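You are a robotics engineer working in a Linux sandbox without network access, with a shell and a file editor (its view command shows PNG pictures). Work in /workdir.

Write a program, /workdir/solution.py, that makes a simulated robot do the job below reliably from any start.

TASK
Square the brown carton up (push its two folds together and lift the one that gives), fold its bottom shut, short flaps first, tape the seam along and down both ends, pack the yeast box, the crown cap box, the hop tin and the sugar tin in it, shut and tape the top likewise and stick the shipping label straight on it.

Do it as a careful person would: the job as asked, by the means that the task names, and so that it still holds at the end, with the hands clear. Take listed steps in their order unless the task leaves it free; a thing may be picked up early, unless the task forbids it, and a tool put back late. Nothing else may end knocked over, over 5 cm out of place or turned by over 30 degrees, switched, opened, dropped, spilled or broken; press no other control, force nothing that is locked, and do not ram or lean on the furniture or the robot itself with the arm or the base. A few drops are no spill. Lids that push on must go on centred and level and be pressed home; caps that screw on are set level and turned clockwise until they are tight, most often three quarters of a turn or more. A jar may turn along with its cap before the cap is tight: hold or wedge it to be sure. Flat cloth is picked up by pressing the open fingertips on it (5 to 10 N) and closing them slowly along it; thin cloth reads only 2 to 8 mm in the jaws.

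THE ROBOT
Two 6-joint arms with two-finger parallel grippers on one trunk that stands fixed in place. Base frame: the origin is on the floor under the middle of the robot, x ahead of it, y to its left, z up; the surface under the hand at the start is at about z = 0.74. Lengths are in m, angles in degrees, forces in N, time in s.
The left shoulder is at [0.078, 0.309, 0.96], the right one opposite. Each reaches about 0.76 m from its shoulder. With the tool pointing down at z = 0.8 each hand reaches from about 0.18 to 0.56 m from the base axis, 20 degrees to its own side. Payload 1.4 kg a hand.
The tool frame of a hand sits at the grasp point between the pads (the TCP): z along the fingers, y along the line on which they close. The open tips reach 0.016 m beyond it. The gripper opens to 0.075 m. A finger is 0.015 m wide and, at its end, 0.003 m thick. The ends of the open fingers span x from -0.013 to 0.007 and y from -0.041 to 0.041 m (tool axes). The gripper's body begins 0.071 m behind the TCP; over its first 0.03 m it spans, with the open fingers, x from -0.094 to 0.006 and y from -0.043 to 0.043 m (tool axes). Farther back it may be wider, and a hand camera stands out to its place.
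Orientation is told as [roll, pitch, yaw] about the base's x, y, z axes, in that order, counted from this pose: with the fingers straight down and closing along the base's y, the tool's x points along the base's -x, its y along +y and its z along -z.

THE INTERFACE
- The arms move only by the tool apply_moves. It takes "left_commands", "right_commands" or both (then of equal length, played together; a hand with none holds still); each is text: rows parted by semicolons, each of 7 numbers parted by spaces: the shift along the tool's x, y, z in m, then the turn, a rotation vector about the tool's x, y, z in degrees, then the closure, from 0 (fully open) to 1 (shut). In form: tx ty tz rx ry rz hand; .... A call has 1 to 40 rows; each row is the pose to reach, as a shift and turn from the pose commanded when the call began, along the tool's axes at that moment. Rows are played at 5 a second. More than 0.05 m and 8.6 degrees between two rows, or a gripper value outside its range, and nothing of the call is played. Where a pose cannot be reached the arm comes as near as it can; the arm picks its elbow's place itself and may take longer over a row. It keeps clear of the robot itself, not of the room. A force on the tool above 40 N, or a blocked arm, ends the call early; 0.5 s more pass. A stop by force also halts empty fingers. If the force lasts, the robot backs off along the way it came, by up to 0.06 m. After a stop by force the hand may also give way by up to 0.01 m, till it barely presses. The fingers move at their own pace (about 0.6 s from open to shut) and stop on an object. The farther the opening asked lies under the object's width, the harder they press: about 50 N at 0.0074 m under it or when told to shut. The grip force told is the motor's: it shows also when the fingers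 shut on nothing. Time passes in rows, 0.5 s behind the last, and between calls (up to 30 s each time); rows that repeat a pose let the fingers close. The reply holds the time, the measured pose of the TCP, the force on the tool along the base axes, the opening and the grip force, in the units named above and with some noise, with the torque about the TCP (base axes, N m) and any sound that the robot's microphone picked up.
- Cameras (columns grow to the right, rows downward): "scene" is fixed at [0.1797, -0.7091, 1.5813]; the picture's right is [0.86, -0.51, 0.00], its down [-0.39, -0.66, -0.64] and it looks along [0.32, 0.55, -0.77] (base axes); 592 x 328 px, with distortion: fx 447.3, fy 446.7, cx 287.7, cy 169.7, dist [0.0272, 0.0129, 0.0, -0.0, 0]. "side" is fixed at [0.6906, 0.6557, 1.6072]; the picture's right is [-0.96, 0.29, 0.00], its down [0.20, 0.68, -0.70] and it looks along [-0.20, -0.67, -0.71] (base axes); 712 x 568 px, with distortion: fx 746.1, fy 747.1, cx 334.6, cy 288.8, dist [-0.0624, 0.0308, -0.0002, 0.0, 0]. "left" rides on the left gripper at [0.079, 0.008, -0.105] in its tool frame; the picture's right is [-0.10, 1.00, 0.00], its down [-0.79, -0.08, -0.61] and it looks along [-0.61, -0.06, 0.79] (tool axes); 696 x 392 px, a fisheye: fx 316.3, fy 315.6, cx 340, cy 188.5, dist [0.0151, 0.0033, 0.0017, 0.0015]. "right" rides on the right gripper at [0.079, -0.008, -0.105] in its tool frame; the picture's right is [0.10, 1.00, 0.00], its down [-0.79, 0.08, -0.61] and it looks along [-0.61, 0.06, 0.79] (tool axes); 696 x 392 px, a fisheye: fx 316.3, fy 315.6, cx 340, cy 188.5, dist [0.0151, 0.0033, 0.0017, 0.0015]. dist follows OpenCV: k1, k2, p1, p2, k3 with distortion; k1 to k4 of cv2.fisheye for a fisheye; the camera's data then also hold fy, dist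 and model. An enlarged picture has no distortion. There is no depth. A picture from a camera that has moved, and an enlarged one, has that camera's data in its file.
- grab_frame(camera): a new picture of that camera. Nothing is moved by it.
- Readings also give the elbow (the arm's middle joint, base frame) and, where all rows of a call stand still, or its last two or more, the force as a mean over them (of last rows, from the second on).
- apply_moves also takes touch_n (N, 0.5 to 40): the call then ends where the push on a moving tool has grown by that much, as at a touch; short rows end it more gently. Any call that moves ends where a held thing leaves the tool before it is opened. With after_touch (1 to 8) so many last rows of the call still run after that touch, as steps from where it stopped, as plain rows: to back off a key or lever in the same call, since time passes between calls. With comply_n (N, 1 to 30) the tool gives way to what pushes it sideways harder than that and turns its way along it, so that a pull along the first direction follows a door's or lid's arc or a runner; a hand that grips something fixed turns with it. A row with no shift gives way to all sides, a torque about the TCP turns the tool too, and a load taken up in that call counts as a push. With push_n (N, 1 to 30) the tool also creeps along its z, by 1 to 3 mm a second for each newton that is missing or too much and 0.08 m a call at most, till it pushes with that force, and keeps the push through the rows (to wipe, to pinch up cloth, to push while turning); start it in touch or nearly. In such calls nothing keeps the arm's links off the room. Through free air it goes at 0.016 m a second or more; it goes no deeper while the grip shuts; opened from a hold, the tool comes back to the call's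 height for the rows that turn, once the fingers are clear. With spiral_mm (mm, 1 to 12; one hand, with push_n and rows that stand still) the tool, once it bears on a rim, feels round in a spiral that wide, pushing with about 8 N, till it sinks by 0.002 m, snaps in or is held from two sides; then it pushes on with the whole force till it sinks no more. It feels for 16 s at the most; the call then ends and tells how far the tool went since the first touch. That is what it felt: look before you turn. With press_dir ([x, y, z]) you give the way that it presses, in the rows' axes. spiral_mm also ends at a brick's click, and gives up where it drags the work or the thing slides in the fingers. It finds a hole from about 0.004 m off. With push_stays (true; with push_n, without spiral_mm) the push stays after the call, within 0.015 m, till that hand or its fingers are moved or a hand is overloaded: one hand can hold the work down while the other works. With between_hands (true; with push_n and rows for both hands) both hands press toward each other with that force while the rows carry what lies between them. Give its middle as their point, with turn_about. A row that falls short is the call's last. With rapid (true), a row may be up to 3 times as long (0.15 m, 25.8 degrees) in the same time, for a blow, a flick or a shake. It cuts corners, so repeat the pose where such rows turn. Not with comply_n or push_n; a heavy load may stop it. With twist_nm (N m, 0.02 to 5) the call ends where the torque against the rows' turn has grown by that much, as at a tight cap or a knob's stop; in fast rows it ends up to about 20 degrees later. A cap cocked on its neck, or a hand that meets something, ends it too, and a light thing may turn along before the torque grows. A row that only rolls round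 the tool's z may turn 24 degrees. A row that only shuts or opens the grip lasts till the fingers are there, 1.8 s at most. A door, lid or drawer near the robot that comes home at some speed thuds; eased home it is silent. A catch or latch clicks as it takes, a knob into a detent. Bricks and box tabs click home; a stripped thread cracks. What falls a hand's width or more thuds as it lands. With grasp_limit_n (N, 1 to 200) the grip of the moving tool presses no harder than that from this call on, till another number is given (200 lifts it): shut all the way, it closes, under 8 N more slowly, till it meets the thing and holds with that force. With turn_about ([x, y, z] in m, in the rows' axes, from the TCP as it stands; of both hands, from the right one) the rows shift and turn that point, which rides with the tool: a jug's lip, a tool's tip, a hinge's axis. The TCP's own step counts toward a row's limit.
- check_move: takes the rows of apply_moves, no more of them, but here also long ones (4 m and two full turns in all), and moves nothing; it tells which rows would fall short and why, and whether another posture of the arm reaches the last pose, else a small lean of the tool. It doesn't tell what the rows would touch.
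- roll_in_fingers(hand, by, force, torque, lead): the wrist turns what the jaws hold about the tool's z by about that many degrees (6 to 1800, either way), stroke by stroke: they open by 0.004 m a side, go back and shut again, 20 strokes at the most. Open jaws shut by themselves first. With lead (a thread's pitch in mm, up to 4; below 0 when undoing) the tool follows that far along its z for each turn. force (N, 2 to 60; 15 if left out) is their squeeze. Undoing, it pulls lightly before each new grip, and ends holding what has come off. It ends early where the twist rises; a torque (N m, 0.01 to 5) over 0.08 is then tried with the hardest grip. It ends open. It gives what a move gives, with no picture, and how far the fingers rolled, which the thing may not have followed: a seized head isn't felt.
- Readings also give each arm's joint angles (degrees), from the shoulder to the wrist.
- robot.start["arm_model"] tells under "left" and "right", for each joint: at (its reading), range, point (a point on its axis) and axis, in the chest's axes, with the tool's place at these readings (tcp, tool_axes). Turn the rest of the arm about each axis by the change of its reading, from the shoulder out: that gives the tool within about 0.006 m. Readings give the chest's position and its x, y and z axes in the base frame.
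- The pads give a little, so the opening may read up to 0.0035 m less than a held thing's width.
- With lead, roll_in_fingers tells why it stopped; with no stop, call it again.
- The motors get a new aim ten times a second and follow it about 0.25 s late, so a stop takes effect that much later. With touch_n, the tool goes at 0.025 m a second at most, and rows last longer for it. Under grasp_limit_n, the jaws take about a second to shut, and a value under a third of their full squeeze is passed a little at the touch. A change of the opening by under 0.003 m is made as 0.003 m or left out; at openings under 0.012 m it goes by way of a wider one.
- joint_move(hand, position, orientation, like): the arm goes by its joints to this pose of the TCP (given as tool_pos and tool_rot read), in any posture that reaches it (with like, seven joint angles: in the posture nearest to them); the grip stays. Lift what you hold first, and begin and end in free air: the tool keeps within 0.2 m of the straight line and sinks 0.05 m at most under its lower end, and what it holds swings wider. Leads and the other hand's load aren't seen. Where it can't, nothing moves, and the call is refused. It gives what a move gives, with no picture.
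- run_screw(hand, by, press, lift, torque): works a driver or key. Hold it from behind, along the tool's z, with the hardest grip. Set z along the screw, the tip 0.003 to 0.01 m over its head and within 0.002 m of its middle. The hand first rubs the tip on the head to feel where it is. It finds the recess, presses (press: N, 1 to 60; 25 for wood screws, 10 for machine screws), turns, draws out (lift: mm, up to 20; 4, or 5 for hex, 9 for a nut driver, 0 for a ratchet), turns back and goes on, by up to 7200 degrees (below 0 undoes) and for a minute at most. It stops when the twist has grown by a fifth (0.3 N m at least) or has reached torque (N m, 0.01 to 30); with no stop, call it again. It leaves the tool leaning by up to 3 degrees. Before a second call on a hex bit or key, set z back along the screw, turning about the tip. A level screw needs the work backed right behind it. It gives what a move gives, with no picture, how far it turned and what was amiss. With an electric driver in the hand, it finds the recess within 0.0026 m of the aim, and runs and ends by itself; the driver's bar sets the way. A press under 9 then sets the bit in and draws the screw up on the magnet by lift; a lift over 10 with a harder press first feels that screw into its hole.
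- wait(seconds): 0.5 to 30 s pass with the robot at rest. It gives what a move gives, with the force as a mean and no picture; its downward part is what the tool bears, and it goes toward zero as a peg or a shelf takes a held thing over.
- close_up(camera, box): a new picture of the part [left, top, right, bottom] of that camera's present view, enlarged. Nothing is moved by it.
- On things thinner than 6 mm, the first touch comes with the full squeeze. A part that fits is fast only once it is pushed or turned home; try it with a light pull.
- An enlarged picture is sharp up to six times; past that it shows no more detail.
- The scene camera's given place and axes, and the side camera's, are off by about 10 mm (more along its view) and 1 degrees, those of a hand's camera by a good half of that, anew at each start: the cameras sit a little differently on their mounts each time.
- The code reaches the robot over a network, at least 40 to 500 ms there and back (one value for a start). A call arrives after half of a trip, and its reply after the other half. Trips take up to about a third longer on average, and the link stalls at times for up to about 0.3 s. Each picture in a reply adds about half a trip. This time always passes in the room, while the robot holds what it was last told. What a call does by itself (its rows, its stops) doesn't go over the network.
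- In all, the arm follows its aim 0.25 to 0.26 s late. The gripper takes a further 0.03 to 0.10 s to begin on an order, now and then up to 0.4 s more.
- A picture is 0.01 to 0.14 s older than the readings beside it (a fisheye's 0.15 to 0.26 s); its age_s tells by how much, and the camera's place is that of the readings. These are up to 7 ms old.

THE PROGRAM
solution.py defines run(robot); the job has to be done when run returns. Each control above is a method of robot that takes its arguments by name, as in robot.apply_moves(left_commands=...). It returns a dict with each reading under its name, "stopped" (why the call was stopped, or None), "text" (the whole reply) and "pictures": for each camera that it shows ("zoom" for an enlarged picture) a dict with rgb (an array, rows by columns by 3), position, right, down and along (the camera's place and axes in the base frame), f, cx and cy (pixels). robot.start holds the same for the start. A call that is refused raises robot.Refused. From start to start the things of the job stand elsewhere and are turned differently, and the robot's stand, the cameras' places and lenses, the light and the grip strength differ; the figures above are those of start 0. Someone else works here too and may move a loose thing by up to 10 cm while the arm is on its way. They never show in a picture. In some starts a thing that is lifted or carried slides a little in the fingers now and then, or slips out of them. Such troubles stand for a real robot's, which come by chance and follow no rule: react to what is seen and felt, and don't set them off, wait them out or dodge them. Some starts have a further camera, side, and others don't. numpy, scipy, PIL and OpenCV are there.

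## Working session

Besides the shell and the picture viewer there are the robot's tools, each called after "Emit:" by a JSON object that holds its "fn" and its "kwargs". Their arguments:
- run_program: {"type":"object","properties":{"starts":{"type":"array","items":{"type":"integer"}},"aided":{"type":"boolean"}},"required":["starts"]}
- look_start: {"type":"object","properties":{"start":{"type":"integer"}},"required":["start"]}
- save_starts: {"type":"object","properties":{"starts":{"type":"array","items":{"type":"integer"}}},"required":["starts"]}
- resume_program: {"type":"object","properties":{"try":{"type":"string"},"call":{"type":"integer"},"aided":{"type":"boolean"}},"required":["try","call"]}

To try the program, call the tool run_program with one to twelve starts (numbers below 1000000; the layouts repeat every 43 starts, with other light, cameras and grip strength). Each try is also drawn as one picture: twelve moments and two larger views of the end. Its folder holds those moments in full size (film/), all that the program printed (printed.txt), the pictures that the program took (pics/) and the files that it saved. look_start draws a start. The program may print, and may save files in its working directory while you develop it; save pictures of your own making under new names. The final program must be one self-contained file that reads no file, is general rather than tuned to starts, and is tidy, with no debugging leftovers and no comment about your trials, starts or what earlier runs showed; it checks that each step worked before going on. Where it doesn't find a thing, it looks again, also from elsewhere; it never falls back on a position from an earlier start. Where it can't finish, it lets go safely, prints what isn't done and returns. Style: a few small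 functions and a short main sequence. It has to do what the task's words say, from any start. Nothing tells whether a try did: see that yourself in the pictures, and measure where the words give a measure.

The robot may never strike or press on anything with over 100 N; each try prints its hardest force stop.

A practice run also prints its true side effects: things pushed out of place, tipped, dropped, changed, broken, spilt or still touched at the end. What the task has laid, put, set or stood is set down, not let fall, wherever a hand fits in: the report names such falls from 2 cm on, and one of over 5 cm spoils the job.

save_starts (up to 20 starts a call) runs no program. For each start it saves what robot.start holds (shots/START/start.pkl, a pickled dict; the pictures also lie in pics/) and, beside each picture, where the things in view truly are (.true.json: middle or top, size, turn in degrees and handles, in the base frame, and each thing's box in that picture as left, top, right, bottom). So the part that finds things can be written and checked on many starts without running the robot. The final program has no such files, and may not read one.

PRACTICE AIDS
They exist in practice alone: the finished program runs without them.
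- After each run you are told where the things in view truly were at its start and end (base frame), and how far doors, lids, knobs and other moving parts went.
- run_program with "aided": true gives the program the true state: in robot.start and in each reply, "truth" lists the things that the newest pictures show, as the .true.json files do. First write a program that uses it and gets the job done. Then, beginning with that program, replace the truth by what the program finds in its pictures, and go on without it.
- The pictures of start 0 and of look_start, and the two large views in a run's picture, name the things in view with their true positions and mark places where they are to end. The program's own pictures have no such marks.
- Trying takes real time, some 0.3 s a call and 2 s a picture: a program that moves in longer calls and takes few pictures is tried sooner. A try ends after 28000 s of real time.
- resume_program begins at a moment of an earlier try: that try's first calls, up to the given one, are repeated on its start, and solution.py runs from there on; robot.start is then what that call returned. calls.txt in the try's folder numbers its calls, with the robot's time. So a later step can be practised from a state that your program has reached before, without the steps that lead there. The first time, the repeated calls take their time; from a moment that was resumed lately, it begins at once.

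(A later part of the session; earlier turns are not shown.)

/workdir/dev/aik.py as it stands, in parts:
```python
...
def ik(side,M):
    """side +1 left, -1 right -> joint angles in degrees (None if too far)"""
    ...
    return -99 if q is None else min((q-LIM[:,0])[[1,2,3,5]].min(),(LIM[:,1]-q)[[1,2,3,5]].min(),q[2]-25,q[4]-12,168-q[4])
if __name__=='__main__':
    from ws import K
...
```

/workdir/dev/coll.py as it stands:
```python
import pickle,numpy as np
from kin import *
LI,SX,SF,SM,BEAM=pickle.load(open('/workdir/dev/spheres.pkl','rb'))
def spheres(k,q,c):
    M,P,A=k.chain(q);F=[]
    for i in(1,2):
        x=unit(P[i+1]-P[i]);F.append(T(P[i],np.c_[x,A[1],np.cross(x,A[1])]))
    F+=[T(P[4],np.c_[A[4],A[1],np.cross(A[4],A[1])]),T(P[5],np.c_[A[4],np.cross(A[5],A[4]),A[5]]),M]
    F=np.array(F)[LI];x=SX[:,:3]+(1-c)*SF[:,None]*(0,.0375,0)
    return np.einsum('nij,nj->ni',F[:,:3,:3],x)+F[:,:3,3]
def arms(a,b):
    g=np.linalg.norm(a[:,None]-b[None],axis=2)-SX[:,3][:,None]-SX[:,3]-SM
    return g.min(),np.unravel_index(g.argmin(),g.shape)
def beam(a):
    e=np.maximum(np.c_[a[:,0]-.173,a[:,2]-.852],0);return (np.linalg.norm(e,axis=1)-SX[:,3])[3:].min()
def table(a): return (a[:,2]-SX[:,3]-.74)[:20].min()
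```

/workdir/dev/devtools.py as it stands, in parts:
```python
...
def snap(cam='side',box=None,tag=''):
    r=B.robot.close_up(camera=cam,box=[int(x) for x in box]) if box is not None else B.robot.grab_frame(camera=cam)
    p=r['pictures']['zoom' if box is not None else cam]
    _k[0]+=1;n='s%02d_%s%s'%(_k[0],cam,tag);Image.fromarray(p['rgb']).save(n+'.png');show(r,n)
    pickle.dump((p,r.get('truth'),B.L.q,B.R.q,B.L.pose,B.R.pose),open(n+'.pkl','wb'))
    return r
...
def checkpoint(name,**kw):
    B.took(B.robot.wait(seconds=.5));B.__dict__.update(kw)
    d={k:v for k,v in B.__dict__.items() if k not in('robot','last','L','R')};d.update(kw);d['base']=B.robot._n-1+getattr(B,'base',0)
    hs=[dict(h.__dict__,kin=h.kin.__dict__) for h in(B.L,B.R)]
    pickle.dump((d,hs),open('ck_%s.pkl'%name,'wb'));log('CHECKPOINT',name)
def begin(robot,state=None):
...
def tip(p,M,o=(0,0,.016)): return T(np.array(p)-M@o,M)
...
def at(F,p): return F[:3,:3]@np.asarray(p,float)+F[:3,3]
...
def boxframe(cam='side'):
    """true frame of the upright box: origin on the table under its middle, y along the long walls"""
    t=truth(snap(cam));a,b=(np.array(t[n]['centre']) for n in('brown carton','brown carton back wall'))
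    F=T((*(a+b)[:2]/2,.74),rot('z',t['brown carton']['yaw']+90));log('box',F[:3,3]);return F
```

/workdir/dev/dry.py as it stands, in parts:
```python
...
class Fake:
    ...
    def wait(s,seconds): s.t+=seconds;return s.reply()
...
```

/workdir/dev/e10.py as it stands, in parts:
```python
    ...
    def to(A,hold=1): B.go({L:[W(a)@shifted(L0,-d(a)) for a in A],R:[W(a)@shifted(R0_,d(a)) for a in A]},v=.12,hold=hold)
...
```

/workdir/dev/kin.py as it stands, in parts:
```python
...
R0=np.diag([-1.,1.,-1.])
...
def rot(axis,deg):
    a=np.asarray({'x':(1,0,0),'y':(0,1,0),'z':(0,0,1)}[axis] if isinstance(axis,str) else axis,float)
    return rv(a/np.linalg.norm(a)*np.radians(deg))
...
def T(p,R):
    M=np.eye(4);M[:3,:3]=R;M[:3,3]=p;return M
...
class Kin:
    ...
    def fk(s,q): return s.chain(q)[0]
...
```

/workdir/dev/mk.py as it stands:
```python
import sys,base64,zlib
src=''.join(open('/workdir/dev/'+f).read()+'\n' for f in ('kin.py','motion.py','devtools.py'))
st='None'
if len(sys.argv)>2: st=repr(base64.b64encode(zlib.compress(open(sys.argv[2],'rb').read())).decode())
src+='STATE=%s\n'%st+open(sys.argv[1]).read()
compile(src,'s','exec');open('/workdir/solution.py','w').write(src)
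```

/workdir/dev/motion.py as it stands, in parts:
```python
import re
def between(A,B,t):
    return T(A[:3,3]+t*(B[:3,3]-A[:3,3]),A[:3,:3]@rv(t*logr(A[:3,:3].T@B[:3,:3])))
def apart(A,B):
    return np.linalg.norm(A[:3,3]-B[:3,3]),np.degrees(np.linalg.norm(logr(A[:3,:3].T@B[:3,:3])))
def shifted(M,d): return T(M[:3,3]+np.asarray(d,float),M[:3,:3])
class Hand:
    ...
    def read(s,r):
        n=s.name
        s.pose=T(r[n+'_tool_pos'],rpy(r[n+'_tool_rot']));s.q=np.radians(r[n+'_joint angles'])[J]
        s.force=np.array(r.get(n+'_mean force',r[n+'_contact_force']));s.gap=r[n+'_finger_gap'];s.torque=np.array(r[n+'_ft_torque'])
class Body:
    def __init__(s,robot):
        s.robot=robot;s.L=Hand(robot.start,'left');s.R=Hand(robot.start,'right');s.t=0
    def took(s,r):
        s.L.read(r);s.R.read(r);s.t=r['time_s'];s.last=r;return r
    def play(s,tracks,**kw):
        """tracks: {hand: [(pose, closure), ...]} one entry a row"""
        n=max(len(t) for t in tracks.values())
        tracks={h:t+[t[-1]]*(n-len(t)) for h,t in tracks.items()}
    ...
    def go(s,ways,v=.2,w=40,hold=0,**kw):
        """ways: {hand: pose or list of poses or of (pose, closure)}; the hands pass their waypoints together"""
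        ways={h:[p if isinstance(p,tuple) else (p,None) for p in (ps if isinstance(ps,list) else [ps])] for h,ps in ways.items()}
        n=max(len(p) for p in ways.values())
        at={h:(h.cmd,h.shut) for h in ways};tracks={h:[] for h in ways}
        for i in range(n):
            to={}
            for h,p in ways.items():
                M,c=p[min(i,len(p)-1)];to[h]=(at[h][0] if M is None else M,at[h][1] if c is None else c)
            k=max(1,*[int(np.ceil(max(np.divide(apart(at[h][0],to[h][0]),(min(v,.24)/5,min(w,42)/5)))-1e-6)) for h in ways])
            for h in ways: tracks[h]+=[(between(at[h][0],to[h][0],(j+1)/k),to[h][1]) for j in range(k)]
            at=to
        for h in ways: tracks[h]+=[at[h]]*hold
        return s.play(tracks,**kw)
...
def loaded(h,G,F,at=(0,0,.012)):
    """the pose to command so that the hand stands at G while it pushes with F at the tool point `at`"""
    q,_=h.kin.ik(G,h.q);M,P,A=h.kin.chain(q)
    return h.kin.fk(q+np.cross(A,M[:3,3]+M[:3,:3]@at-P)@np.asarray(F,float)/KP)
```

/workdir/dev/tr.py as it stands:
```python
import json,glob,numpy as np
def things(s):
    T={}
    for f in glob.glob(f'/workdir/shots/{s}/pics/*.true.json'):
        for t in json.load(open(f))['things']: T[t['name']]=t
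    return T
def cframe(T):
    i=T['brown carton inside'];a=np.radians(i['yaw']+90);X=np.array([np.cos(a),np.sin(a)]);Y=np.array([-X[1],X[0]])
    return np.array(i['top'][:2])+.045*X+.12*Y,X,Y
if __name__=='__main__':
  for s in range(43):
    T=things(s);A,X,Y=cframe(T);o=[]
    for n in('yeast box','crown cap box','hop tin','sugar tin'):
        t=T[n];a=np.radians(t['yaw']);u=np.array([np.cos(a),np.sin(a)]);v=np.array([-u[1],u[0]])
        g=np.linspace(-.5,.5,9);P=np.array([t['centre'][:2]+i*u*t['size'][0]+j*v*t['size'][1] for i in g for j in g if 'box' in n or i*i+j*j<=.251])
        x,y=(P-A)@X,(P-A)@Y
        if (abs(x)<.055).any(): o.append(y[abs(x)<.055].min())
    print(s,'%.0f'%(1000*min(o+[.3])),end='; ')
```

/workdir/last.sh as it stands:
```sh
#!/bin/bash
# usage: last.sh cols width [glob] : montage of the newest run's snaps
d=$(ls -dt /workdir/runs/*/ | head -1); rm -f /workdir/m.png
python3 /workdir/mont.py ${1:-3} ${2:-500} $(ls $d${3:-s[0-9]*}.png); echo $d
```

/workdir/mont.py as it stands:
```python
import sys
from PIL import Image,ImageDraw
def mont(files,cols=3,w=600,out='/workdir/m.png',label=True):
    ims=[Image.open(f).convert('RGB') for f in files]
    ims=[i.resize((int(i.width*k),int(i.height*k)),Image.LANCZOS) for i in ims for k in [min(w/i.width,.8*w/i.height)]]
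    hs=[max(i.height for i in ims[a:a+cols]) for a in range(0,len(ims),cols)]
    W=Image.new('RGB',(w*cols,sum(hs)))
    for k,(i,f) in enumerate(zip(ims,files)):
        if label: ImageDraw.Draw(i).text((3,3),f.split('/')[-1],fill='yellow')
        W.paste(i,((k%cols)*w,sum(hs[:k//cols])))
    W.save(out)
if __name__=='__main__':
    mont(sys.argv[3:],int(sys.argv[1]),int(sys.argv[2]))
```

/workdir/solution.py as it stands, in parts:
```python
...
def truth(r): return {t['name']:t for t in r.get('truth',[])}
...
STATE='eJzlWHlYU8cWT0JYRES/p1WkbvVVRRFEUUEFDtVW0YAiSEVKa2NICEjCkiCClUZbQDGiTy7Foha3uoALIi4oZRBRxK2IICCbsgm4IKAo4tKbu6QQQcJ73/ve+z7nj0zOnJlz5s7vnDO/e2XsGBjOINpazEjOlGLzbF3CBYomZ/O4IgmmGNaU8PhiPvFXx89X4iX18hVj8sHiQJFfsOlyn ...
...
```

```bash
cd /workdir/dev; cat e7.py e8.py e9.py e10.py; cat dry.py
```

```text
def run(robot):
    B=begin(robot,STATE);L,R=B.L,B.R
    F=T((.48,.075,.74),np.eye(3))
    PL=tip((0,.07,.012),rot('x',-10)@R0);PR=tip((0,-.22,.014),rot('x',10)@R0)
    B.go({L:(shifted(F@PL,(0,0,.04)),1),R:(shifted(F@PR,(0,0,.04)),1)})
    B.go({L:[F@PL,loaded(L,F@PL,(0,0,-4))],R:[F@PR,loaded(R,F@PR,(0,0,-4))]},v=.06)
    G=T((.42,.115,.74),rot('z',0))
    B.go({h:[loaded(h,between(F,G,t)@P,(0,0,-4)) for t in(.5,1)] for h,P in((L,PL),(R,PR))},v=.06,hold=1)
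    B.go({L:shifted(L.pose,(0,0,.06)),R:shifted(R.pose,(0,-.05,.06))},v=.15)
    F=carton();log(F[:3,3])
    checkpoint('a')
    a=25;Rc=rot('x',-a)@rot('z',60)@rot('y',-90)@rot('z',-90)@R0;o=(0,-.020,.016);x=-.02
    SL=tip((x,.128,.002),rot('x',-12)@R0@rot('z',90),(0,0,.016))
    def hook(t,d): return F@tip(np.array((x,.12,0))+rot('x',-t)@(0,-.41+d,.001),Rc,o)
    B.go({L:[(shifted(F@SL,(0,.005,.04)),0),F@SL],R:[(shifted(hook(0,-.02),(0,0,.05)),.5),hook(0,-.015)]},v=.15)
    B.go({R:shifted(hook(0,.025),(0,0,-.002))},v=.04,hold=1);snap('right')
    B.go({R:[hook(t,.025+.015*t/a) for t in np.linspace(0,a,6)[1:]]},v=.1,hold=1);snap('right');snap('side')
    B.go({R:[(shifted(R.cmd,-R.cmd[:3,1]*.014),1)]},v=.03,hold=3);snap('right')
    checkpoint('b',grip=np.linalg.inv(F@T((0,.12,0),rot('x',-a))@T((0,-.12,0),np.eye(3)))@R.cmd)
def strip(h,G,z0):
    """G: pose with the tips at the top edge"""
    for dz in np.arange(z0,.012,.002):
        B.go({h:(shifted(G,(0,0,dz)),.6)},v=.05,hold=1)
        B.go({h:(None,1)},grasp_limit_n=3);B.took(B.robot.wait(seconds=.5))
        log('strip',round(dz,4),where(h),h.gap)
        if h.gap<.006: break
        B.go({h:(None,.6)})
    snap(h.name)
def run(robot):
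    B=begin(robot,STATE);L,R=B.L,B.R
    B.go({L:[shifted(L.cmd,(0,.02,.08)),shifted(L.cmd,(-.08,.14,.2))]})
    F0=R.cmd@np.linalg.inv(B.grip);S=T((.36,.075,.74+.1355),rot('y',90))
    B.go({R:clear([between(R.cmd,S@B.grip,t) for t in np.linspace(0,1,11)],B.grip,FLAT,.025)+[shifted(S,(0,0,.003))@B.grip]},v=.1,w=30,hold=1)
    snap('side')
    B.go({R:(None,.8)},hold=2);B.go({R:(None,1)},hold=2);snap('side')
    checkpoint('a',S=S)
    G=tip(at(S,(-.1355,-.02,.002)),rot('x',-25)@rot('z',-90)@R0)
    B.go({L:[(shifted(G,(0,.08,.025)),.3),shifted(G,(0,0,.02))]});snap('left')
    strip(L,G,-.012)
    checkpoint('b')
    B.go({L:shifted(L.cmd,L.cmd[:3,2]*.04)},v=.03,hold=1);snap('left')
    B.go({L:(None,1)},grasp_limit_n=200,hold=2);snap('side')
    checkpoint('c')
def strip(h,G,z0,out,dy):
    """G: pose with the tips at the top edge"""
    for dz in np.arange(z0,.02,.002):
        B.go({h:[(None,.7),(shifted(G,(0,0,dz)),.7),(None,.7),(None,1)]},v=.08,hold=2)
        log('strip',round(dz,4),where(h),h.gap)
        if h.gap>.006: continue
        if h.gap<.001: return
        P=h.cmd.copy()
        B.go({h:[shifted(P,(out*.005,0,0)),(shifted(P,(out*.011,0,0)),.825)]},v=.03,hold=1);log(where(h))
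        B.go({h:[shifted(P,(out*.013,0,-.02)),shifted(P,(out*.005,dy,-.04))]},v=.05,hold=1);snap(h.name)
        B.go({h:[(shifted(h.cmd,(-out*.005,0,0)),1)]},hold=2)
        if h.gap<.006: return 1
def run(robot):
    B=begin(robot,STATE);B.base=22;L,R=B.L,B.R;S=T((.36,.075,.74+.1355),rot('y',90))
    G=tip(at(S,(-.1355,-.02,.002)),rot('x',-25)@rot('z',-90)@R0)
    B.go({L:[(shifted(G,(0,.08,.025)),.3),shifted(G,(0,0,.02))]})
    if not strip(L,G,-.006,-1,.06): return
    G=tip(at(S,(-.1355,-.15,.012)),rot('x',30)@rot('z',-90)@R0)
    B.go({R:[(None,.5),(None,.5),tip(at(S,(-.11,-.27,.008)),rot('x',45)@rot('z',-90)@R0),shifted(G,(0,0,-.006))]},v=.12)
    if not strip(R,G,-.002,1,-.06): return
    snap('side')
    checkpoint('a')
    L0,R0_=L.cmd.copy(),R.cmd.copy();a0=0
    def d(a): return .085*np.array((np.sin(np.radians(a)),1-np.cos(np.radians(a)),0))
    for a1 in(20,45,70,90,110):
        A=np.arange(a0+5,a1+1,5);a0=a1
        B.go({L:[shifted(L0,-d(a)+(a*.0002,0,0)) for a in A],R:[shifted(R0_,d(a)+(a*.0002,0,0)) for a in A]},v=.08,hold=2);snap('side')
    checkpoint('b')
    B.go({L:(None,0),R:(None,0)},hold=4);snap('side')
def run(robot):
    B=begin(robot,STATE);L,R=B.L,B.R
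    L0,R0_=L.cmd.copy(),shifted(R.pose,(0,-.003,-.003))
    def d(a): return .085*np.array((np.sin(np.radians(a)),1-np.cos(np.radians(a)),0))
    c=(L0[:3,3]+R0_[:3,3])/2
    def W(a): return T(c+(a*.0001,0,0),rot('z',max(0,a-90)*.2))@T(-c,np.eye(3))
    def to(A,hold=1): B.go({L:[W(a)@shifted(L0,-d(a)) for a in A],R:[W(a)@shifted(R0_,d(a)) for a in A]},v=.12,hold=hold)
    to(np.arange(10,131,10));snap('side');to((120,110,100,90));snap('side')
    B.go({h:[(None,.6),(None,.6),shifted(h.cmd,(0,0,.03))@T((0,0,-.02),np.eye(3))] for h in(L,R)})
    F=boxframe()
    checkpoint('a')
    def short(sg,a,r=.062):
        c,s=np.cos(np.radians(a)),np.sin(np.radians(a))
        return F@tip((0,sg*(.118-r*s+.012*c),.181+r*c+.008*s),rot('x',-30*sg)@rot('z',-90)@R0)
    B.go({L:[(short(1,-25,.115),1),short(1,-12)],R:[(short(-1,-25,.115),1),short(-1,-12)]})
    for A in((0,15,30,45),(60,75,90),(105,120,135)):
        B.go({L:[short(1,a) for a in A],R:[short(-1,a) for a in A]},v=.08,hold=1);snap('side')
    B.go({L:[short(1,90),short(1,45,.13)],R:[short(-1,90),short(-1,45,.13)]});F=boxframe()
    checkpoint('b')
"""kinematic dry run of /workdir/solution.py: python3 dry.py START"""
import sys,pickle,os,numpy as np,io
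import coll
os.makedirs('/tmp/dry',exist_ok=True);os.chdir('/tmp/dry');open('log.txt','w').close()
ns={};exec(compile(open('/workdir/solution.py').read(),'sol','exec'),ns)
st=pickle.load(open(f'/workdir/shots/{sys.argv[1]}/start.pkl','rb'))
import tr;TR=list(tr.things(sys.argv[1]).values())
if len(sys.argv)>2:
    x,y,a=map(float,sys.argv[2:5]);u=np.array((np.cos(np.radians(a)),np.sin(np.radians(a)),0))
    TR+=[dict(name='brown carton',centre=(x,y,.87)-.085*u,yaw=a-90,tilt=90),dict(name='brown carton back wall',centre=(x,y,.87)+.085*u)]
class Fake:
    class Refused(Exception): pass
    def __init__(s): s.start=st;s._n=1;s.t=0;s.m=None
    def init(s):
        if s.m is None:
            B=ns['B'];s.m={h.name:[h.kin,h.q.copy(),h.cmd.copy(),0] for h in(B.L,B.R)}
    def reply(s):
        s.init();s._n+=1;r=dict(text='',stopped=None,time_s=s.t,pictures={},truth=[])
        for n,(k,q,c,g) in s.m.items():
            M=k.fk(q);r.update({n+'_tool_pos':M[:3,3],n+'_tool_rot':ns['to_rpy'](M[:3,:3]),n+'_joint angles':np.insert(np.degrees(q),2,0),n+'_contact_force':[0,0,0],n+'_ft_torque':[0,0,0],n+'_finger_gap':max(.003,.075*(1-g)),n+'_grip_force':0})
        return r
    def apply_moves(s,**kw):
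        s.init()
        Q={n:[(s.m[n][1],s.m[n][3])] for n in s.m}
        for n in s.m:
            if n+'_commands' not in kw: continue
            k,q,c,g=s.m[n];worst=(0,)
            rows=[np.array(x.split(),float) for x in kw[n+'_commands'].split(';')]
            for i,x in enumerate(rows):
                M=c@ns['T'](x[:3],ns['rv'](np.radians(x[3:6])));q,e=k.ik(M,q);Q[n].append((q,x[6]))
                if e>worst[0]: worst=(e,i+1,len(rows),np.degrees(q).round(),M[:3,3])
            if worst[0]>.002: print('call',s._n,n,'SHORT',*worst)
            s.m[n]=[k,q,M,x[6]]
        W={}
        for i in range(1,len(rows)+1):
            P={n:coll.spheres(s.m[n][0],*Q[n][min(i,len(Q[n])-1)]) for n in Q}
            g,ij=coll.arms(P['left'],P['right'])
            for k,v in [('arms',(round(g,3),i,tuple(map(int,ij))))]+[(n+' '+f.__name__,(round(f(P[n]),3),i)) for n in P for f in(coll.beam,coll.table) if len(Q[n])>1]: W[k]=min(W.get(k,v),v)
        W={k:tuple(float(x) if isinstance(x,float) else x for x in v) for k,v in W.items() if v[0]<(.02 if k=='arms' else .012)}
        if W: print('call',s._n,'NEAR',W)
        s.t+=len(rows)/5+.7;return s.reply()
    def wait(s,seconds): s.t+=seconds;return s.reply()
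    def joint_move(s,hand,position,orientation,like=None):
        s.init();k,q,c,g=s.m[hand];M=ns['T'](position,ns['rpy'](orientation))
        q,e=k.ik(M,q if like is None else np.radians(like)[ns['J']],200)
        if e>.002: print('call',s._n,hand,'JUMP SHORT',e)
        s.m[hand]=[k,q,M,g];s.t+=2;return s.reply()
    def grab_frame(s,camera):
        r=s.reply();r['pictures']={camera:st['pictures'][camera]};r['truth']=TR;return r
    def close_up(s,camera,box):
        r=s.reply();r['pictures']={'zoom':st['pictures'][camera]};return r
f=Fake();ns['run'](f);print('dry ok: %d calls, %.0f s'%(f._n-1,f.t))
```

```bash
cd /workdir; cat runs/032_start12/log.txt | cut -c1-330; ./last.sh 3 420; ls runs/032_start12
```

```text
[46 86s] RESUMED [0.  0.1 0. ] 0.0027 [-0.3 -0.2  0. ] 0.0027
[47 90s] play 15  l [ 0.311 -0.027  0.991] err [-1.  0.  3.] 0.7deg F [-2.2  3.  -1.4] gap 0.0027 q [ 50  19  80  59  76 -30] r [0.454 0.007 1.017] err [ 3. -7.  7.] 1.2deg F [-1.  -3.2  0.3] gap 0.0027 q [ 23  36  61  70  57 110]
[48 90s]    s01_side brown carton [0.315, -0.06, 0.877] y-82.0 t90; bw 58.3; fbf -1.5; lbf -1.4; lw 121.7; rbf 6.2; rw 121.7
[49 92s] play 5  l [0.292 0.033 0.99 ] err [ 6. -4.  2.] 1.7deg F [ 1.2 -1.4  2.6] gap 0.0027 q [ 46   6  96  58  73 -41] r [ 0.467 -0.048  1.016] err [-2.  2.  6.] 0.7deg F [7.1 2.  3.8] gap 0.0027 q [ 17  30  71  66  57 111]
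[50 92s]    s02_side brown carton [0.293, -0.001, 0.877] y-89.0 t90; bw 91.4; fbf -2.4; lbf -1.4; lw 88.6; rbf 1.4; rw 88.6
[51 95s] play 4  l [0.287 0.045 1.033] err [ 0. -1. -3.] 0.4deg F [-0.4 -0.7 -2. ] gap 0.0297 q [ 45   6  86  70  73 -42] r [ 0.466 -0.06   1.059] err [-3.  1.  2.] 0.5deg F [-5.3  0.1 -2.7] gap 0.0297 q [ 15  31  60  77  57 110]
[52 95s]    s03_side brown carton [0.292, 0.011, 0.876] y-88.0 t90; bw 99.8; fbf -1.3; lbf -1.4; lw 80.2; rbf 1.5; rw 80.2
[52 95s] box [0.379 0.    0.74 ]
[53 97s] CHECKPOINT a
[54 99s] play 7  l [0.374 0.152 0.998] err [0. 1. 3.] 0.6deg F [1.2 1.7 3. ] gap 0.0 q [ 18   9  91  68  62 -67] r [ 0.384 -0.15   0.995] err [0. 0. 1.] 0.4deg F [ 2.5 -1.   3.3] gap 0.0 q [ 5 12 98 68 60 94]
[55 101s] play 8  l [0.372 0.099 0.99 ] err [-4.  8.  5.] 0.9deg F [-1.9  3.9  2. ] gap 0.0 q [ 27  12  89  63  64 -57] r [ 0.39  -0.098  0.991] err [ 8. -7.  6.] 2.2deg F [ 3.2 -4.2  4.2] gap 0.0 q [ 14  12  99  60  62 105]
[56 101s]    s04_side brown carton [0.342, 0.014, 0.876] y-66.0 t90; bw 139.2; fbf -5.4; lbf 8.9; lw 40.8; rbf 2.9; rtf -1.4; rw 40.8
[57 104s] play 7  l [0.384 0.068 0.953] err [7. 3. 9.] 2.1deg F [-0.6  2.2  2.4] gap 0.0 q [ 30  16  94  51  66 -53] r [ 0.402 -0.062  0.984] err [20.  2. 41.] 8.2deg F [ 1.7 -5.6 12. ] gap 0.0 q [ 18  12 103  46  59 111]
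[58 104s]    s05_side bbf -3.7; brown carton [0.342, 0.039, 0.876] y-59.0 t90; bw 167.6; fbf -8.4; ftf -4.2; lbf 8.9; lw 12.4; rbf 4.4; rw 12.4
[59 106s] play 6  l [0.39  0.064 0.916] err [ 14. -11.  19.] 4.7deg F [1.  0.8 5.7] gap 0.0 q [ 30  17 102  40  64 -54] r [ 0.409 -0.051  0.975] err [27. 22. 78.] 16.4deg F [-0.5 -3.9 17.5] gap 0.0 q [ 17  14 109  34  51 110]
[60 106s]    s06_side bbf -4.6; brown carton [0.345, 0.05, 0.876] y-54.0 t88; bw 178.0; fbf -10.7; ftf -7.4; lbf 8.9; lw 2.0; rbf 4.7; rw 2.0
[61 108s] play 5  l [0.373 0.052 1.03 ] err [-4.  9. -3.] 1.5deg F [-6.5  5.3 -5.7] gap 0.0 q [ 33  20  71  72  67 -50] r [ 0.382 -0.05   1.026] err [ 1. -8. -7.] 2.1deg F [-5.9 -4.  -4.8] gap 0.0 q [ 22  14  88  68  64 114]
[62 108s]    s07_side bbf -4.7; brown carton [0.319, 0.05, 0.923] y-57.0 t90; bw 170.8; fbf -8.1; lbf 1.5; lw 9.2; rbf 5.2; rtf -1.3; rw 9.2
[62 108s] box [ 0.378 -0.012  0.74 ]
[63 110s] CHECKPOINT b
/workdir/runs/032_start12/
calls.txt
ck_a.pkl
ck_b.pkl
film
film.png
log.txt
pics
printed.txt
s01_side.pkl
s01_side.png
s02_side.pkl
s02_side.png
s03_side.pkl
s03_side.png
s04_side.pkl
s04_side.png
s05_side.pkl
s05_side.png
s06_side.pkl
s06_side.png
s07_side.pkl
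s07_side.png
solution.py
```

View /workdir/m.png

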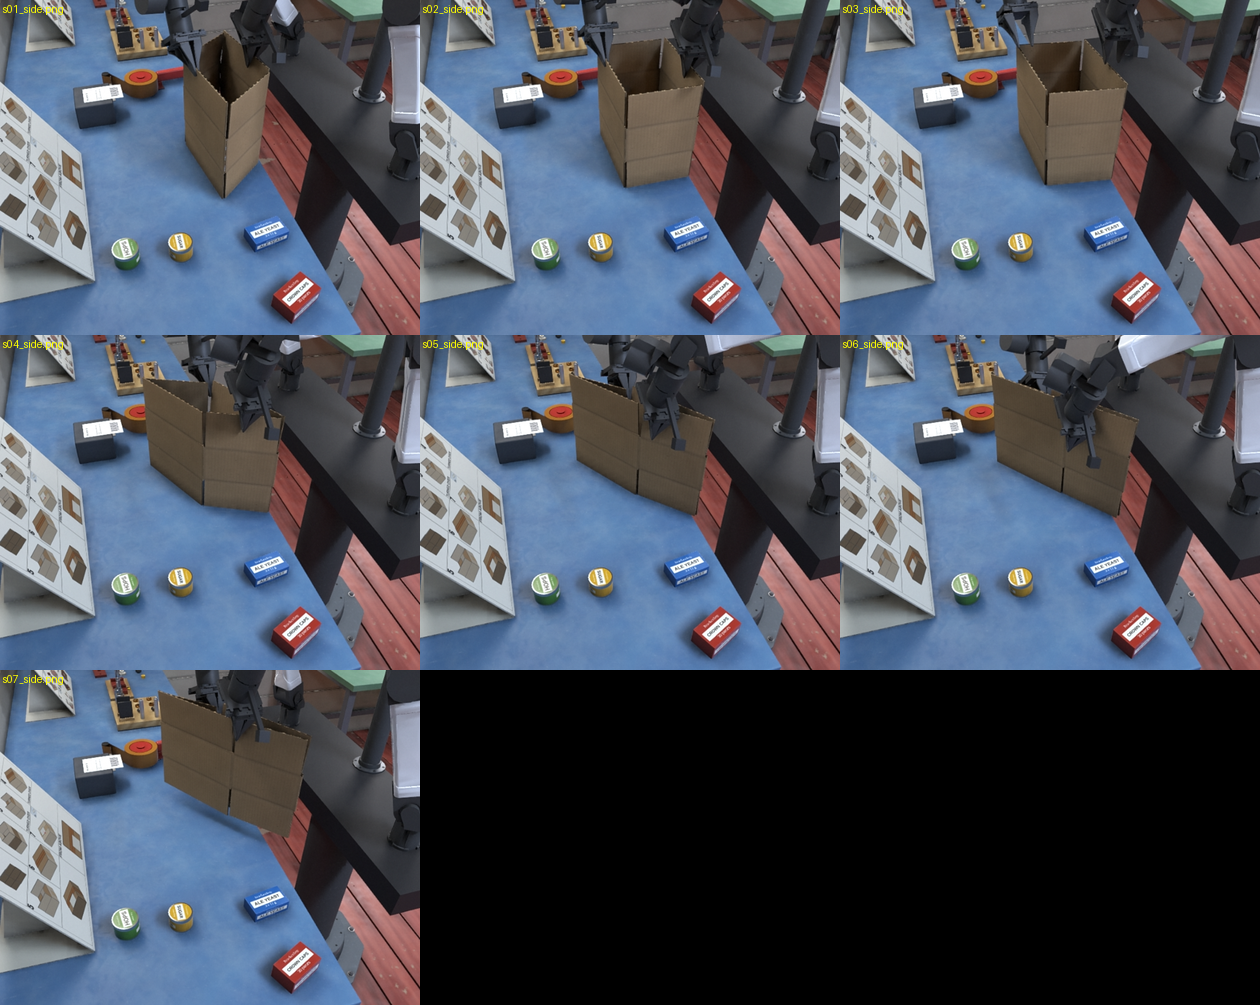

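```bash
cd /workdir/dev; cat > e11.py <<'EOF'
def pusher(F,sg,a,half,z,r=.068,lean=47):
    """open fingertips on the outside of the flap on side sg of F, folded in by a"""
    c,s=np.cos(np.radians(a)),np.sin(np.radians(a));n=np.array((0,sg*c,s))
    return F@tip(np.array((0,sg*(half-r*s),z+r*c))+.011*n,rot('x',-lean*sg)@rot('z',-90*sg)@R0,(-.003,0,.008)),F[:3,:3]@n
def run(robot):
    B=begin(robot,STATE);L,R=B.L,B.R
    F=boxframe();HS=((L,1),(R,-1))
    def P(h,sg,a,f=0,**k):
        M,n=pusher(F,sg,a,.116,.181,**k);return loaded(h,M,-f*n) if f else M
    B.go({h:[shifted(h.cmd,(0,.05*sg,.03))] for h,sg in HS})
    B.go({h:[(P(h,sg,-25,r=.125),0),P(h,sg,-20,r=.075)] for h,sg in HS});snap('side')
    for A in((-10,0,10,20),(30,45),(60,75,90),(105,120,135)):
        B.go({h:[P(h,sg,a,np.clip(a/5,0,5)) for a in A] for h,sg in HS},v=.06,hold=2);snap('side')
    B.go({h:[P(h,sg,110),P(h,sg,90),P(h,sg,70),P(h,sg,45,r=.13)] for h,sg in HS});F=boxframe()
    B.took(robot.wait(seconds=20));snap('side')
    checkpoint('a')
EOF
python3 mk.py e11.py ../runs/032_start12/ck_a.pkl && python3 dry.py 12 .379 0 2
```

```text
call 3 right SHORT 0.013912015765875332 2 2 [  8.  33.  49.  88.  56. 101.] [ 0.468 -0.112  1.086]
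call 4 right SHORT 0.5582214207675528 25 25 [  5. -16. 127.  66.  43. 118.] [ 0.385 -0.16   0.991]
call 6 right SHORT 0.5822432989117194 4 29 [  9. -18. 130.  60.  43. 118.] [ 0.384 -0.135  0.992]
call 10 right SHORT 0.6393322250014133 23 29 [ 22. -16. 143.  36.  46. 118.] [ 0.375 -0.07   0.956]
dry ok: 18 calls, 47 s
```

```bash
cd /workdir/dev; python3 - <<'EOF'
s=open('motion.py').read()
s=s.replace('''class Body:''','''    def joints(s,M):
        q=ik(s.side,M);return s.kin.ik(M,s.q if q is None else np.radians(q))[0]
    def line(s,A,B):
        """t -> pose on a straight way from A to B; wide turns go the way that the joints allow"""
        if apart(A,B)[1]<50: return (lambda t:between(A,B,t)),apart(A,B)
        a,b=s.joints(A),s.joints(B);Ms=[T(between(A,B,t)[:3,3],s.kin.fk(a+t*(b-a))[:3,:3]) for t in np.linspace(0,1,9)];Ms[0],Ms[-1]=A,B
        return (lambda t:between(Ms[min(7,int(t*8))],Ms[min(7,int(t*8))+1],t*8-min(7,int(t*8)))),(apart(A,B)[0],8*max(apart(*m)[1] for m in zip(Ms,Ms[1:])))
    @property
    def side(s): return 1 if s.name=='left' else -1
class Body:''')
s=s.replace('''            k=max(1,*[int(np.ceil(max(np.divide(apart(at[h][0],to[h][0]),(min(v,.24)/5,min(w,42)/5)))-1e-6)) for h in ways])
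            for h in ways: tracks[h]+=[(between(at[h][0],to[h][0],(j+1)/k),to[h][1]) for j in range(k)]''','''            ln={h:h.line(at[h][0],to[h][0]) for h in ways}
            k=max(1,*[int(np.ceil(max(np.divide(ln[h][1],(min(v,.24)/5,min(w,42)/5)))-1e-6)) for h in ways])
            for h in ways: tracks[h]+=[(ln[h][0]((j+1)/k),to[h][1]) for j in range(k)]''')
s=s.replace("q,_=h.kin.ik(G,h.q);M,P,A","q=h.joints(G);M,P,A")
a=open('aik.py').read();a=a[a.index('LIM='):a.index('if __name__')]
open('motion.py','w').write(s.replace('import re\n','import re,math\n'+a))
EOF
sed -i 's/B.go({h:\[shifted(h.cmd,(0,.05\*sg,.03))\] for h,sg in HS})/B.go({h:[shifted(h.cmd,(0,.07*sg,.0))] for h,sg in HS})/' e11.py
python3 mk.py e11.py ../runs/032_start12/ck_a.pkl && python3 dry.py 12 .379 0 2
```

```text
dry ok: 18 calls, 39 s
```

Emit:
{"fn": "resume_program", "kwargs": {"try": "032_start12", "call": 53, "aided": true}}

```text
start 12: the program ran to its end; ended at 141 s after 17 calls; force stops 0; side effects: kit carton back bottom is still touched; kit carton front bottom is still touched; picture: runs/033_start12/film.png
truly, at the start (base frame, m): brown carton middle [0.48, 0.075, 0.742], turned -90.0 degrees; yeast box middle [0.378, 0.305, 0.755], turned -171.0 degrees; brown carton inside top [0.435, 0.075, 0.828], turned -90.0 degrees; crown cap box middle [0.385, 0.469, 0.76], turned -155.0 degrees; hop tin middle [0.682, 0.282, 0.76], turned -85.0 degrees; sugar tin middle [0.568, 0.294, 0.759], turned 86.0 degrees; shipping label middle [0.665, -0.28, 0.815], turned -90.0 degrees; brown carton back bottom flap middle [0.386, -0.095, 0.752], turned to 0.0 degrees (shut 90.0, open 0.0); brown carton right bottom flap middle [0.39, -0.13, 0.745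], turned to -0.0 degrees (shut 90.0, open 0.0); brown carton front bottom flap middle [0.386, 0.075, 0.742], turned to 0.0 degrees (shut 90.0, open 0.0); brown carton left bottom flap middle [0.39, 0.11, 0.749], turned to 0.0 degrees (shut 90.0, open 0.0); brown carton back wall middle [0.48, -0.095, 0.752], turned to 178.0 degrees (shut 90.0, open 0.0); brown carton left wall middle [0.48, 0.11, 0.749], turned to 2.0 degrees (shut 90.0, open 0.0); brown carton right wall middle [0.48, -0.13, 0.745], turned to 2.0 degrees (shut 90.0, open 0.0); brown carton back top flap middle [0.574, -0.095, 0.752], turned to 0.0 degrees (shut 90.0, open 0.0); brown carton left top flap middle [0.57, 0.11, 0.749], turned to 0.0 degrees (shut 90.0, open 0.0)
truly, at the end (base frame, m): brown carton middle [0.282, -0.036, 0.877], turned 3.0 degrees; yeast box middle [0.378, 0.305, 0.755], turned -171.0 degrees; brown carton inside top [0.278, 0.051, 0.921], turned 3.0 degrees; crown cap box middle [0.385, 0.469, 0.76], turned -155.0 degrees; hop tin middle [0.682, 0.282, 0.76], turned -85.0 degrees; sugar tin middle [0.568, 0.294, 0.759], turned 86.0 degrees; shipping label middle [0.665, -0.28, 0.815], turned -90.0 degrees; brown carton back bottom flap middle [0.439, 0.031, 0.97], turned to 1.9 degrees (shut 90.0, open 0.0); brown carton front bottom flap middle [0.282, -0.034, 0.971], turned to 1.9 degrees (shut 90.0, open 0.0); brown carton right bottom flap middle [0.481, 0.002, 0.967], turned to -0.7 degrees (shut 90.0, open 0.0); brown carton left bottom flap middle [0.239, -0.005, 0.967], turned to -0.7 degrees (shut 90.0, open 0.0); brown carton back wall middle [0.439, 0.032, 0.876], turned to 160.5 degrees (shut 90.0, open 0.0); brown carton right wall middle [0.481, 0.002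, 0.877], turned to 19.5 degrees (shut 90.0, open 0.0); brown carton left wall middle [0.24, -0.006, 0.877], turned to 19.5 degrees (shut 90.0, open 0.0); brown carton back top flap middle [0.439, 0.031, 0.783], turned to -0.2 degrees (shut 90.0, open 0.0); brown carton right top flap middle [0.481, 0.0, 0.787], turned to -1.1 degrees (shut 90.0, open 0.0)
truly, parts that move: brown carton back bottom flap turns from 90 (shut) to 0 (open) degrees: 0 at the start, -1.6 to 1.9 on the way, 1.9 at the end; brown carton right bottom flap turns from 90 (shut) to 0 (open) degrees: -0 at the start, -7.9 to 6.2 on the way, -0.7 at the end; brown carton front bottom flap turns from 90 (shut) to 0 (open) degrees: 0 at the start, -2.4 to 1.9 on the way, 1.9 at the end; brown carton left bottom flap turns from 90 (shut) to 0 (open) degrees: 0 at the start, -4 to 2 on the way, -0.7 at the end; brown carton back wall turns from 90 (shut) to 0 (open) degrees: 178 at the start, 58.3 to 178 on the way, 160.5 at the end; brown carton left wall turns from 90 (shut) to 0 (open) degrees: 2 at the start, 2 to 121.7 on the way, 19.5 at the end; brown carton right wall turns from 90 (shut) to 0 (open) degrees: 2 at the start, 2 to 121.7 on the way, 19.5 at the end; brown carton back top flap turns from 90 (shut) to 0 (open) degrees: 0 at the start, -1 to 1 on the way, -0.2 at the end
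```

```bash
cd /workdir; cat runs/033_start12/log.txt | cut -c1-330; ./last.sh 3 420
```

```text
[53 97s] RESUMED [0.1 0.  0.1] 0.0297 [-0.3 -0.3 -0.1] 0.0297
[54 97s]    s01_side brown carton [0.292, 0.011, 0.876] y-88.0 t90; bw 99.8; fbf -1.3; lbf -1.4; lw 80.2; rbf 1.5; rw 80.2
[54 97s] box [0.379 0.    0.74 ]
[55 98s] play 2  l [0.289 0.114 1.035] err [ 3. -2. -1.] 0.5deg F [ 3.7 -4.3  2.8] gap 0.0297 q [ 34  -2  94  73  70 -53] r [ 0.468 -0.132  1.054] err [ 0.  0. -3.] 0.7deg F [8.2 0.7 2.1] gap 0.0297 q [ 6 30 61 84 56 98]
[56 104s] play 25  l [0.374 0.162 0.991] err [0. 1. 0.] 0.1deg F [2.2 1.6 1.8] gap 0.0747 q [  9   6 101  62  44 -74] r [ 0.385 -0.16   0.991] err [ 1. -1.  0.] 0.3deg F [ 4.4 -0.7  1.9] gap 0.075 q [  8  11  95  67  43 -80]
[57 104s]    s02_side brown carton [0.292, 0.011, 0.876] y-88.0 t90; bw 99.8; fbf -1.3; lbf -1.4; lw 80.2; rbf 1.5; rtf -1.5; rw 80.2
[58 108s] play 10  l [0.372 0.104 0.993] err [-1.  2. -1.] 0.5deg F [0.6 1.8 0.8] gap 0.0747 q [ 18   7 101  53  45 -63] r [ 0.381 -0.105  0.993] err [ 1. -4.  0.] 0.9deg F [-0.5 -0.9  0.6] gap 0.075 q [ 17  11  96  58  44 -69]
[59 108s]    s03_side brown carton [0.275, -0.025, 0.876] y-38.0 t90; bw 128.9; lbf 2.0; lw 51.1; rbf 1.7; rtf -1.4; rw 51.1
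[60 110s] play 6  l [0.368 0.076 0.983] err [-3. -2.  9.] 1.5deg F [-0.2  2.   4.1] gap 0.0747 q [ 22   8 102  47  46 -57] r [ 0.379 -0.083  0.975] err [ 2. -6.  1.] 1.0deg F [ 1.3 -1.5  1.8] gap 0.075 q [ 21  12  98  52  46 -63]
[61 110s]    s04_side brown carton [0.274, -0.03, 0.876] y-22.0 t90; bw 141.9; lbf 1.8; lw 38.1; rbf 1.7; rtf -1.4; rw 38.1
[62 113s] play 8  l [0.367 0.062 0.935] err [-1. -5. 19.] 2.7deg F [-0.4  3.1  8.1] gap 0.0747 q [ 26  11 108  36  49 -51] r [ 0.379 -0.065  0.927] err [ 6.  0. 10.] 2.3deg F [ 0.6 -2.4  3.7] gap 0.075 q [ 25  15 105  39  49 -58]
[63 113s]    s05_side bbf -1.6; brown carton [0.282, -0.031, 0.876] y-11.0 t90; bw 151.7; lw 28.3; rbf 3.2; rtf -1.3; rw 28.3
[64 116s] play 8  l [0.363 0.084 0.861] err [-5. -4. -4.] 1.7deg F [-0.3 -0.5 -1.2] gap 0.0747 q [ 24  17 118  25  51 -53] r [ 0.375 -0.086  0.868] err [1. 1. 2.] 0.1deg F [0.8 0.4 1.3] gap 0.075 q [ 23  19 113  31  51 -60]
[65 116s]    s06_side brown carton [0.285, -0.046, 0.877] y-5.0 t90; bw 148.1; fbf 1.2; ftf 1.4; lw 31.9; rtf -1.2; rw 31.9
[66 118s] play 6  l [0.377 0.041 1.024] err [0. 0. 0.] 0.6deg F [-5.5  2.6 -3.6] gap 0.0747 q [ 28  11  90  51  52 -49] r [ 0.381 -0.043  1.024] err [ 0. -3. -1.] 0.6deg F [-6.7 -3.2 -4.4] gap 0.075 q [ 27  14  85  57  49 -55]
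[67 118s]    s07_side bbf 1.9; brown carton [0.282, -0.037, 0.877] y3.0 t91; bw 160.3; fbf 1.9; lw 19.7; rtf -1.1; rw 19.7
[67 118s] box [ 0.36  -0.002  0.74 ]
[69 139s]    s08_side bbf 1.9; brown carton [0.282, -0.036, 0.877] y3.0 t90; bw 160.5; fbf 1.9; lw 19.5; rtf -1.1; rw 19.5
[70 141s] CHECKPOINT a
/workdir/runs/033_start12/
```

View /workdir/m.png

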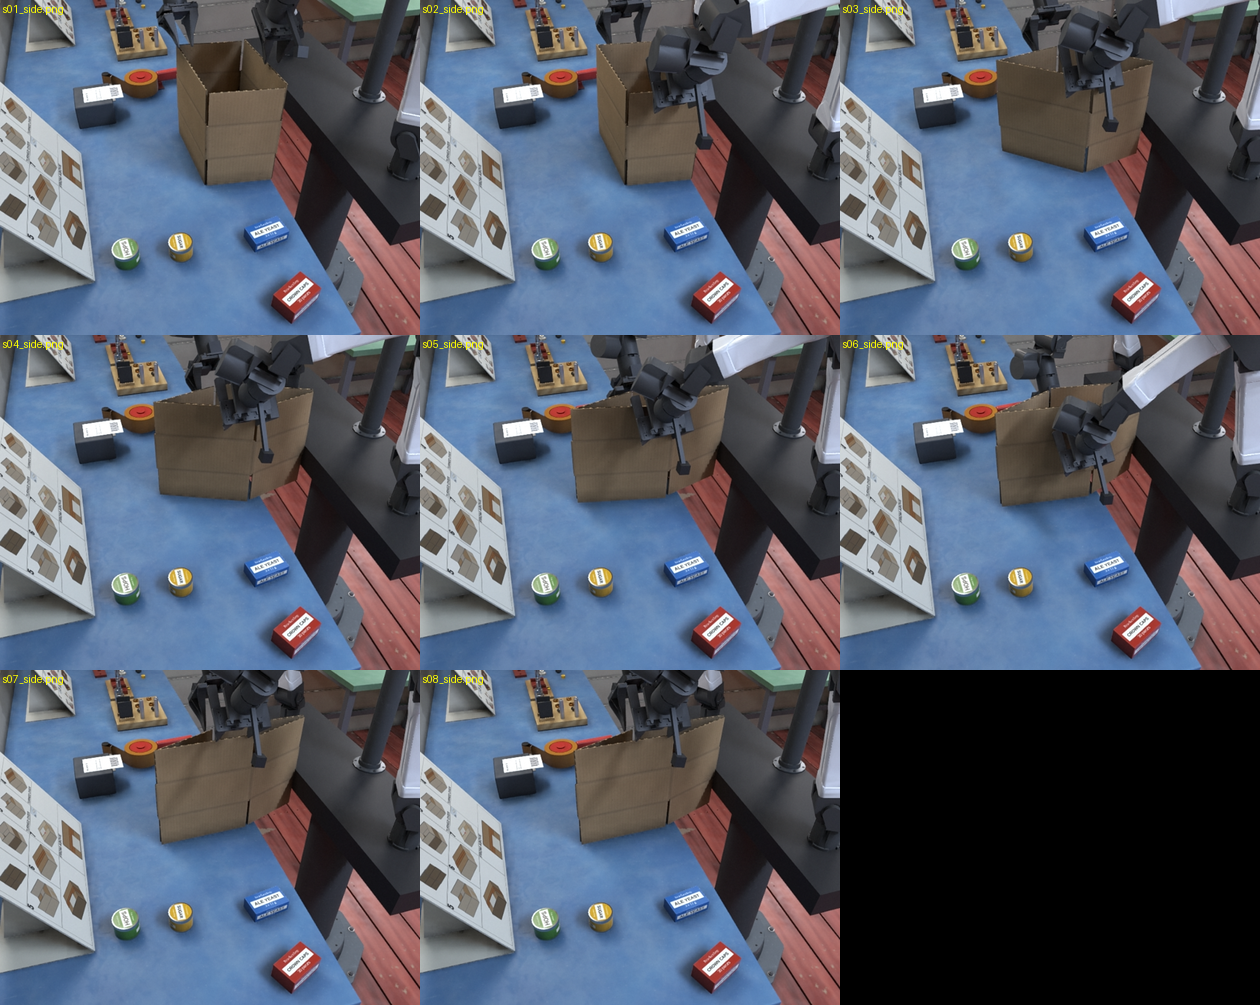

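```bash
cd /workdir/dev; cat > e12.py <<'EOF'
def pusher(F,sg,a,half,z,r=.068,lean=22):
    """outer pad on the outside of the flap on side sg of F, folded in by a"""
    c,s=np.cos(np.radians(a)),np.sin(np.radians(a));n=np.array((0,sg*c,s))
    return F@tip(np.array((0,sg*(half-r*s),z+r*c))+.002*n,rot('x',-lean*sg)@R0,(-.003,sg*.019,.016)),F[:3,:3]@n
def run(robot):
    B=begin(robot,STATE);L,R=B.L,B.R
    L0,R0_=L.cmd.copy(),shifted(R.pose,(0,-.003,-.003))
    def d(a): return .085*np.array((np.sin(np.radians(a)),1-np.cos(np.radians(a)),0))
    c=(L0[:3,3]+R0_[:3,3])/2
    def W(a): return T(c+(a*.0001,0,0),rot('z',max(0,a-90)*.2))@T(-c,np.eye(3))
    def to(A,hold=1): B.go({L:[W(a)@shifted(L0,-d(a)) for a in A],R:[W(a)@shifted(R0_,d(a)) for a in A]},v=.12,hold=hold)
    to(np.arange(10,131,10));snap('side');B.took(robot.wait(seconds=20));snap('side');to((120,110,100,90))
    B.go({h:[(None,.5),(None,.5),shifted(h.cmd,(0,0,.02))@T((0,0,-.02),np.eye(3))] for h in(L,R)})
    F=boxframe();B.took(robot.wait(seconds=10));F=boxframe()
    checkpoint('a');HS=((L,1),(R,-1))
    def P(h,sg,a,f=0,**k):
        M,n=pusher(F,sg,a,.116,.181,**k);return loaded(h,M,-f*n) if f else M
    B.go({h:[P(h,sg,-10,r=.115),P(h,sg,-12,r=.07)] for h,sg in HS});snap('side')
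    for A in((0,10),(20,),(30,45),(60,75,90),(105,120,135)):
        B.go({h:[P(h,sg,a,np.clip(a/5,0,5)) for a in A] for h,sg in HS},v=.06,hold=2);t=truth(snap('side'))
        if abs(t['brown carton left wall']['now']-90)>25: return
    B.go({h:[P(h,sg,110),P(h,sg,90),P(h,sg,70),P(h,sg,45,r=.13)] for h,sg in HS});F=boxframe()
    B.took(robot.wait(seconds=20));snap('side')
    checkpoint('b')
EOF
python3 mk.py e12.py ../runs/031_start12/ck_a.pkl && sed 's/if abs(t\[.*//' -i ../solution.py && python3 dry.py 12 .379 0 2; python3 mk.py e12.py ../runs/031_start12/ck_a.pkl
```

```text
call 12 right SHORT 0.014606227196325752 12 14 [17. 27. 56. 88. 69. 16.] [ 0.38  -0.126  1.056]
call 24 NEAR {'arms': (-0.007, 6, (27, 22))}
dry ok: 28 calls, 74 s
```

```bash
cd /workdir/dev; sed -i 's/P(h,sg,45,r=.13)/P(h,sg,25,r=.1)/; s/P(h,sg,-10,r=.115)/P(h,sg,-10,r=.102)/' e12.py; python3 mk.py e12.py ../runs/031_start12/ck_a.pkl && sed 's/if abs(t\[.*//' -i ../solution.py && python3 dry.py 12 .379 0 2; python3 mk.py e12.py ../runs/031_start12/ck_a.pkl
```

```text
call 24 NEAR {'arms': (0.018, 3, (26, 20))}
dry ok: 28 calls, 73 s
```

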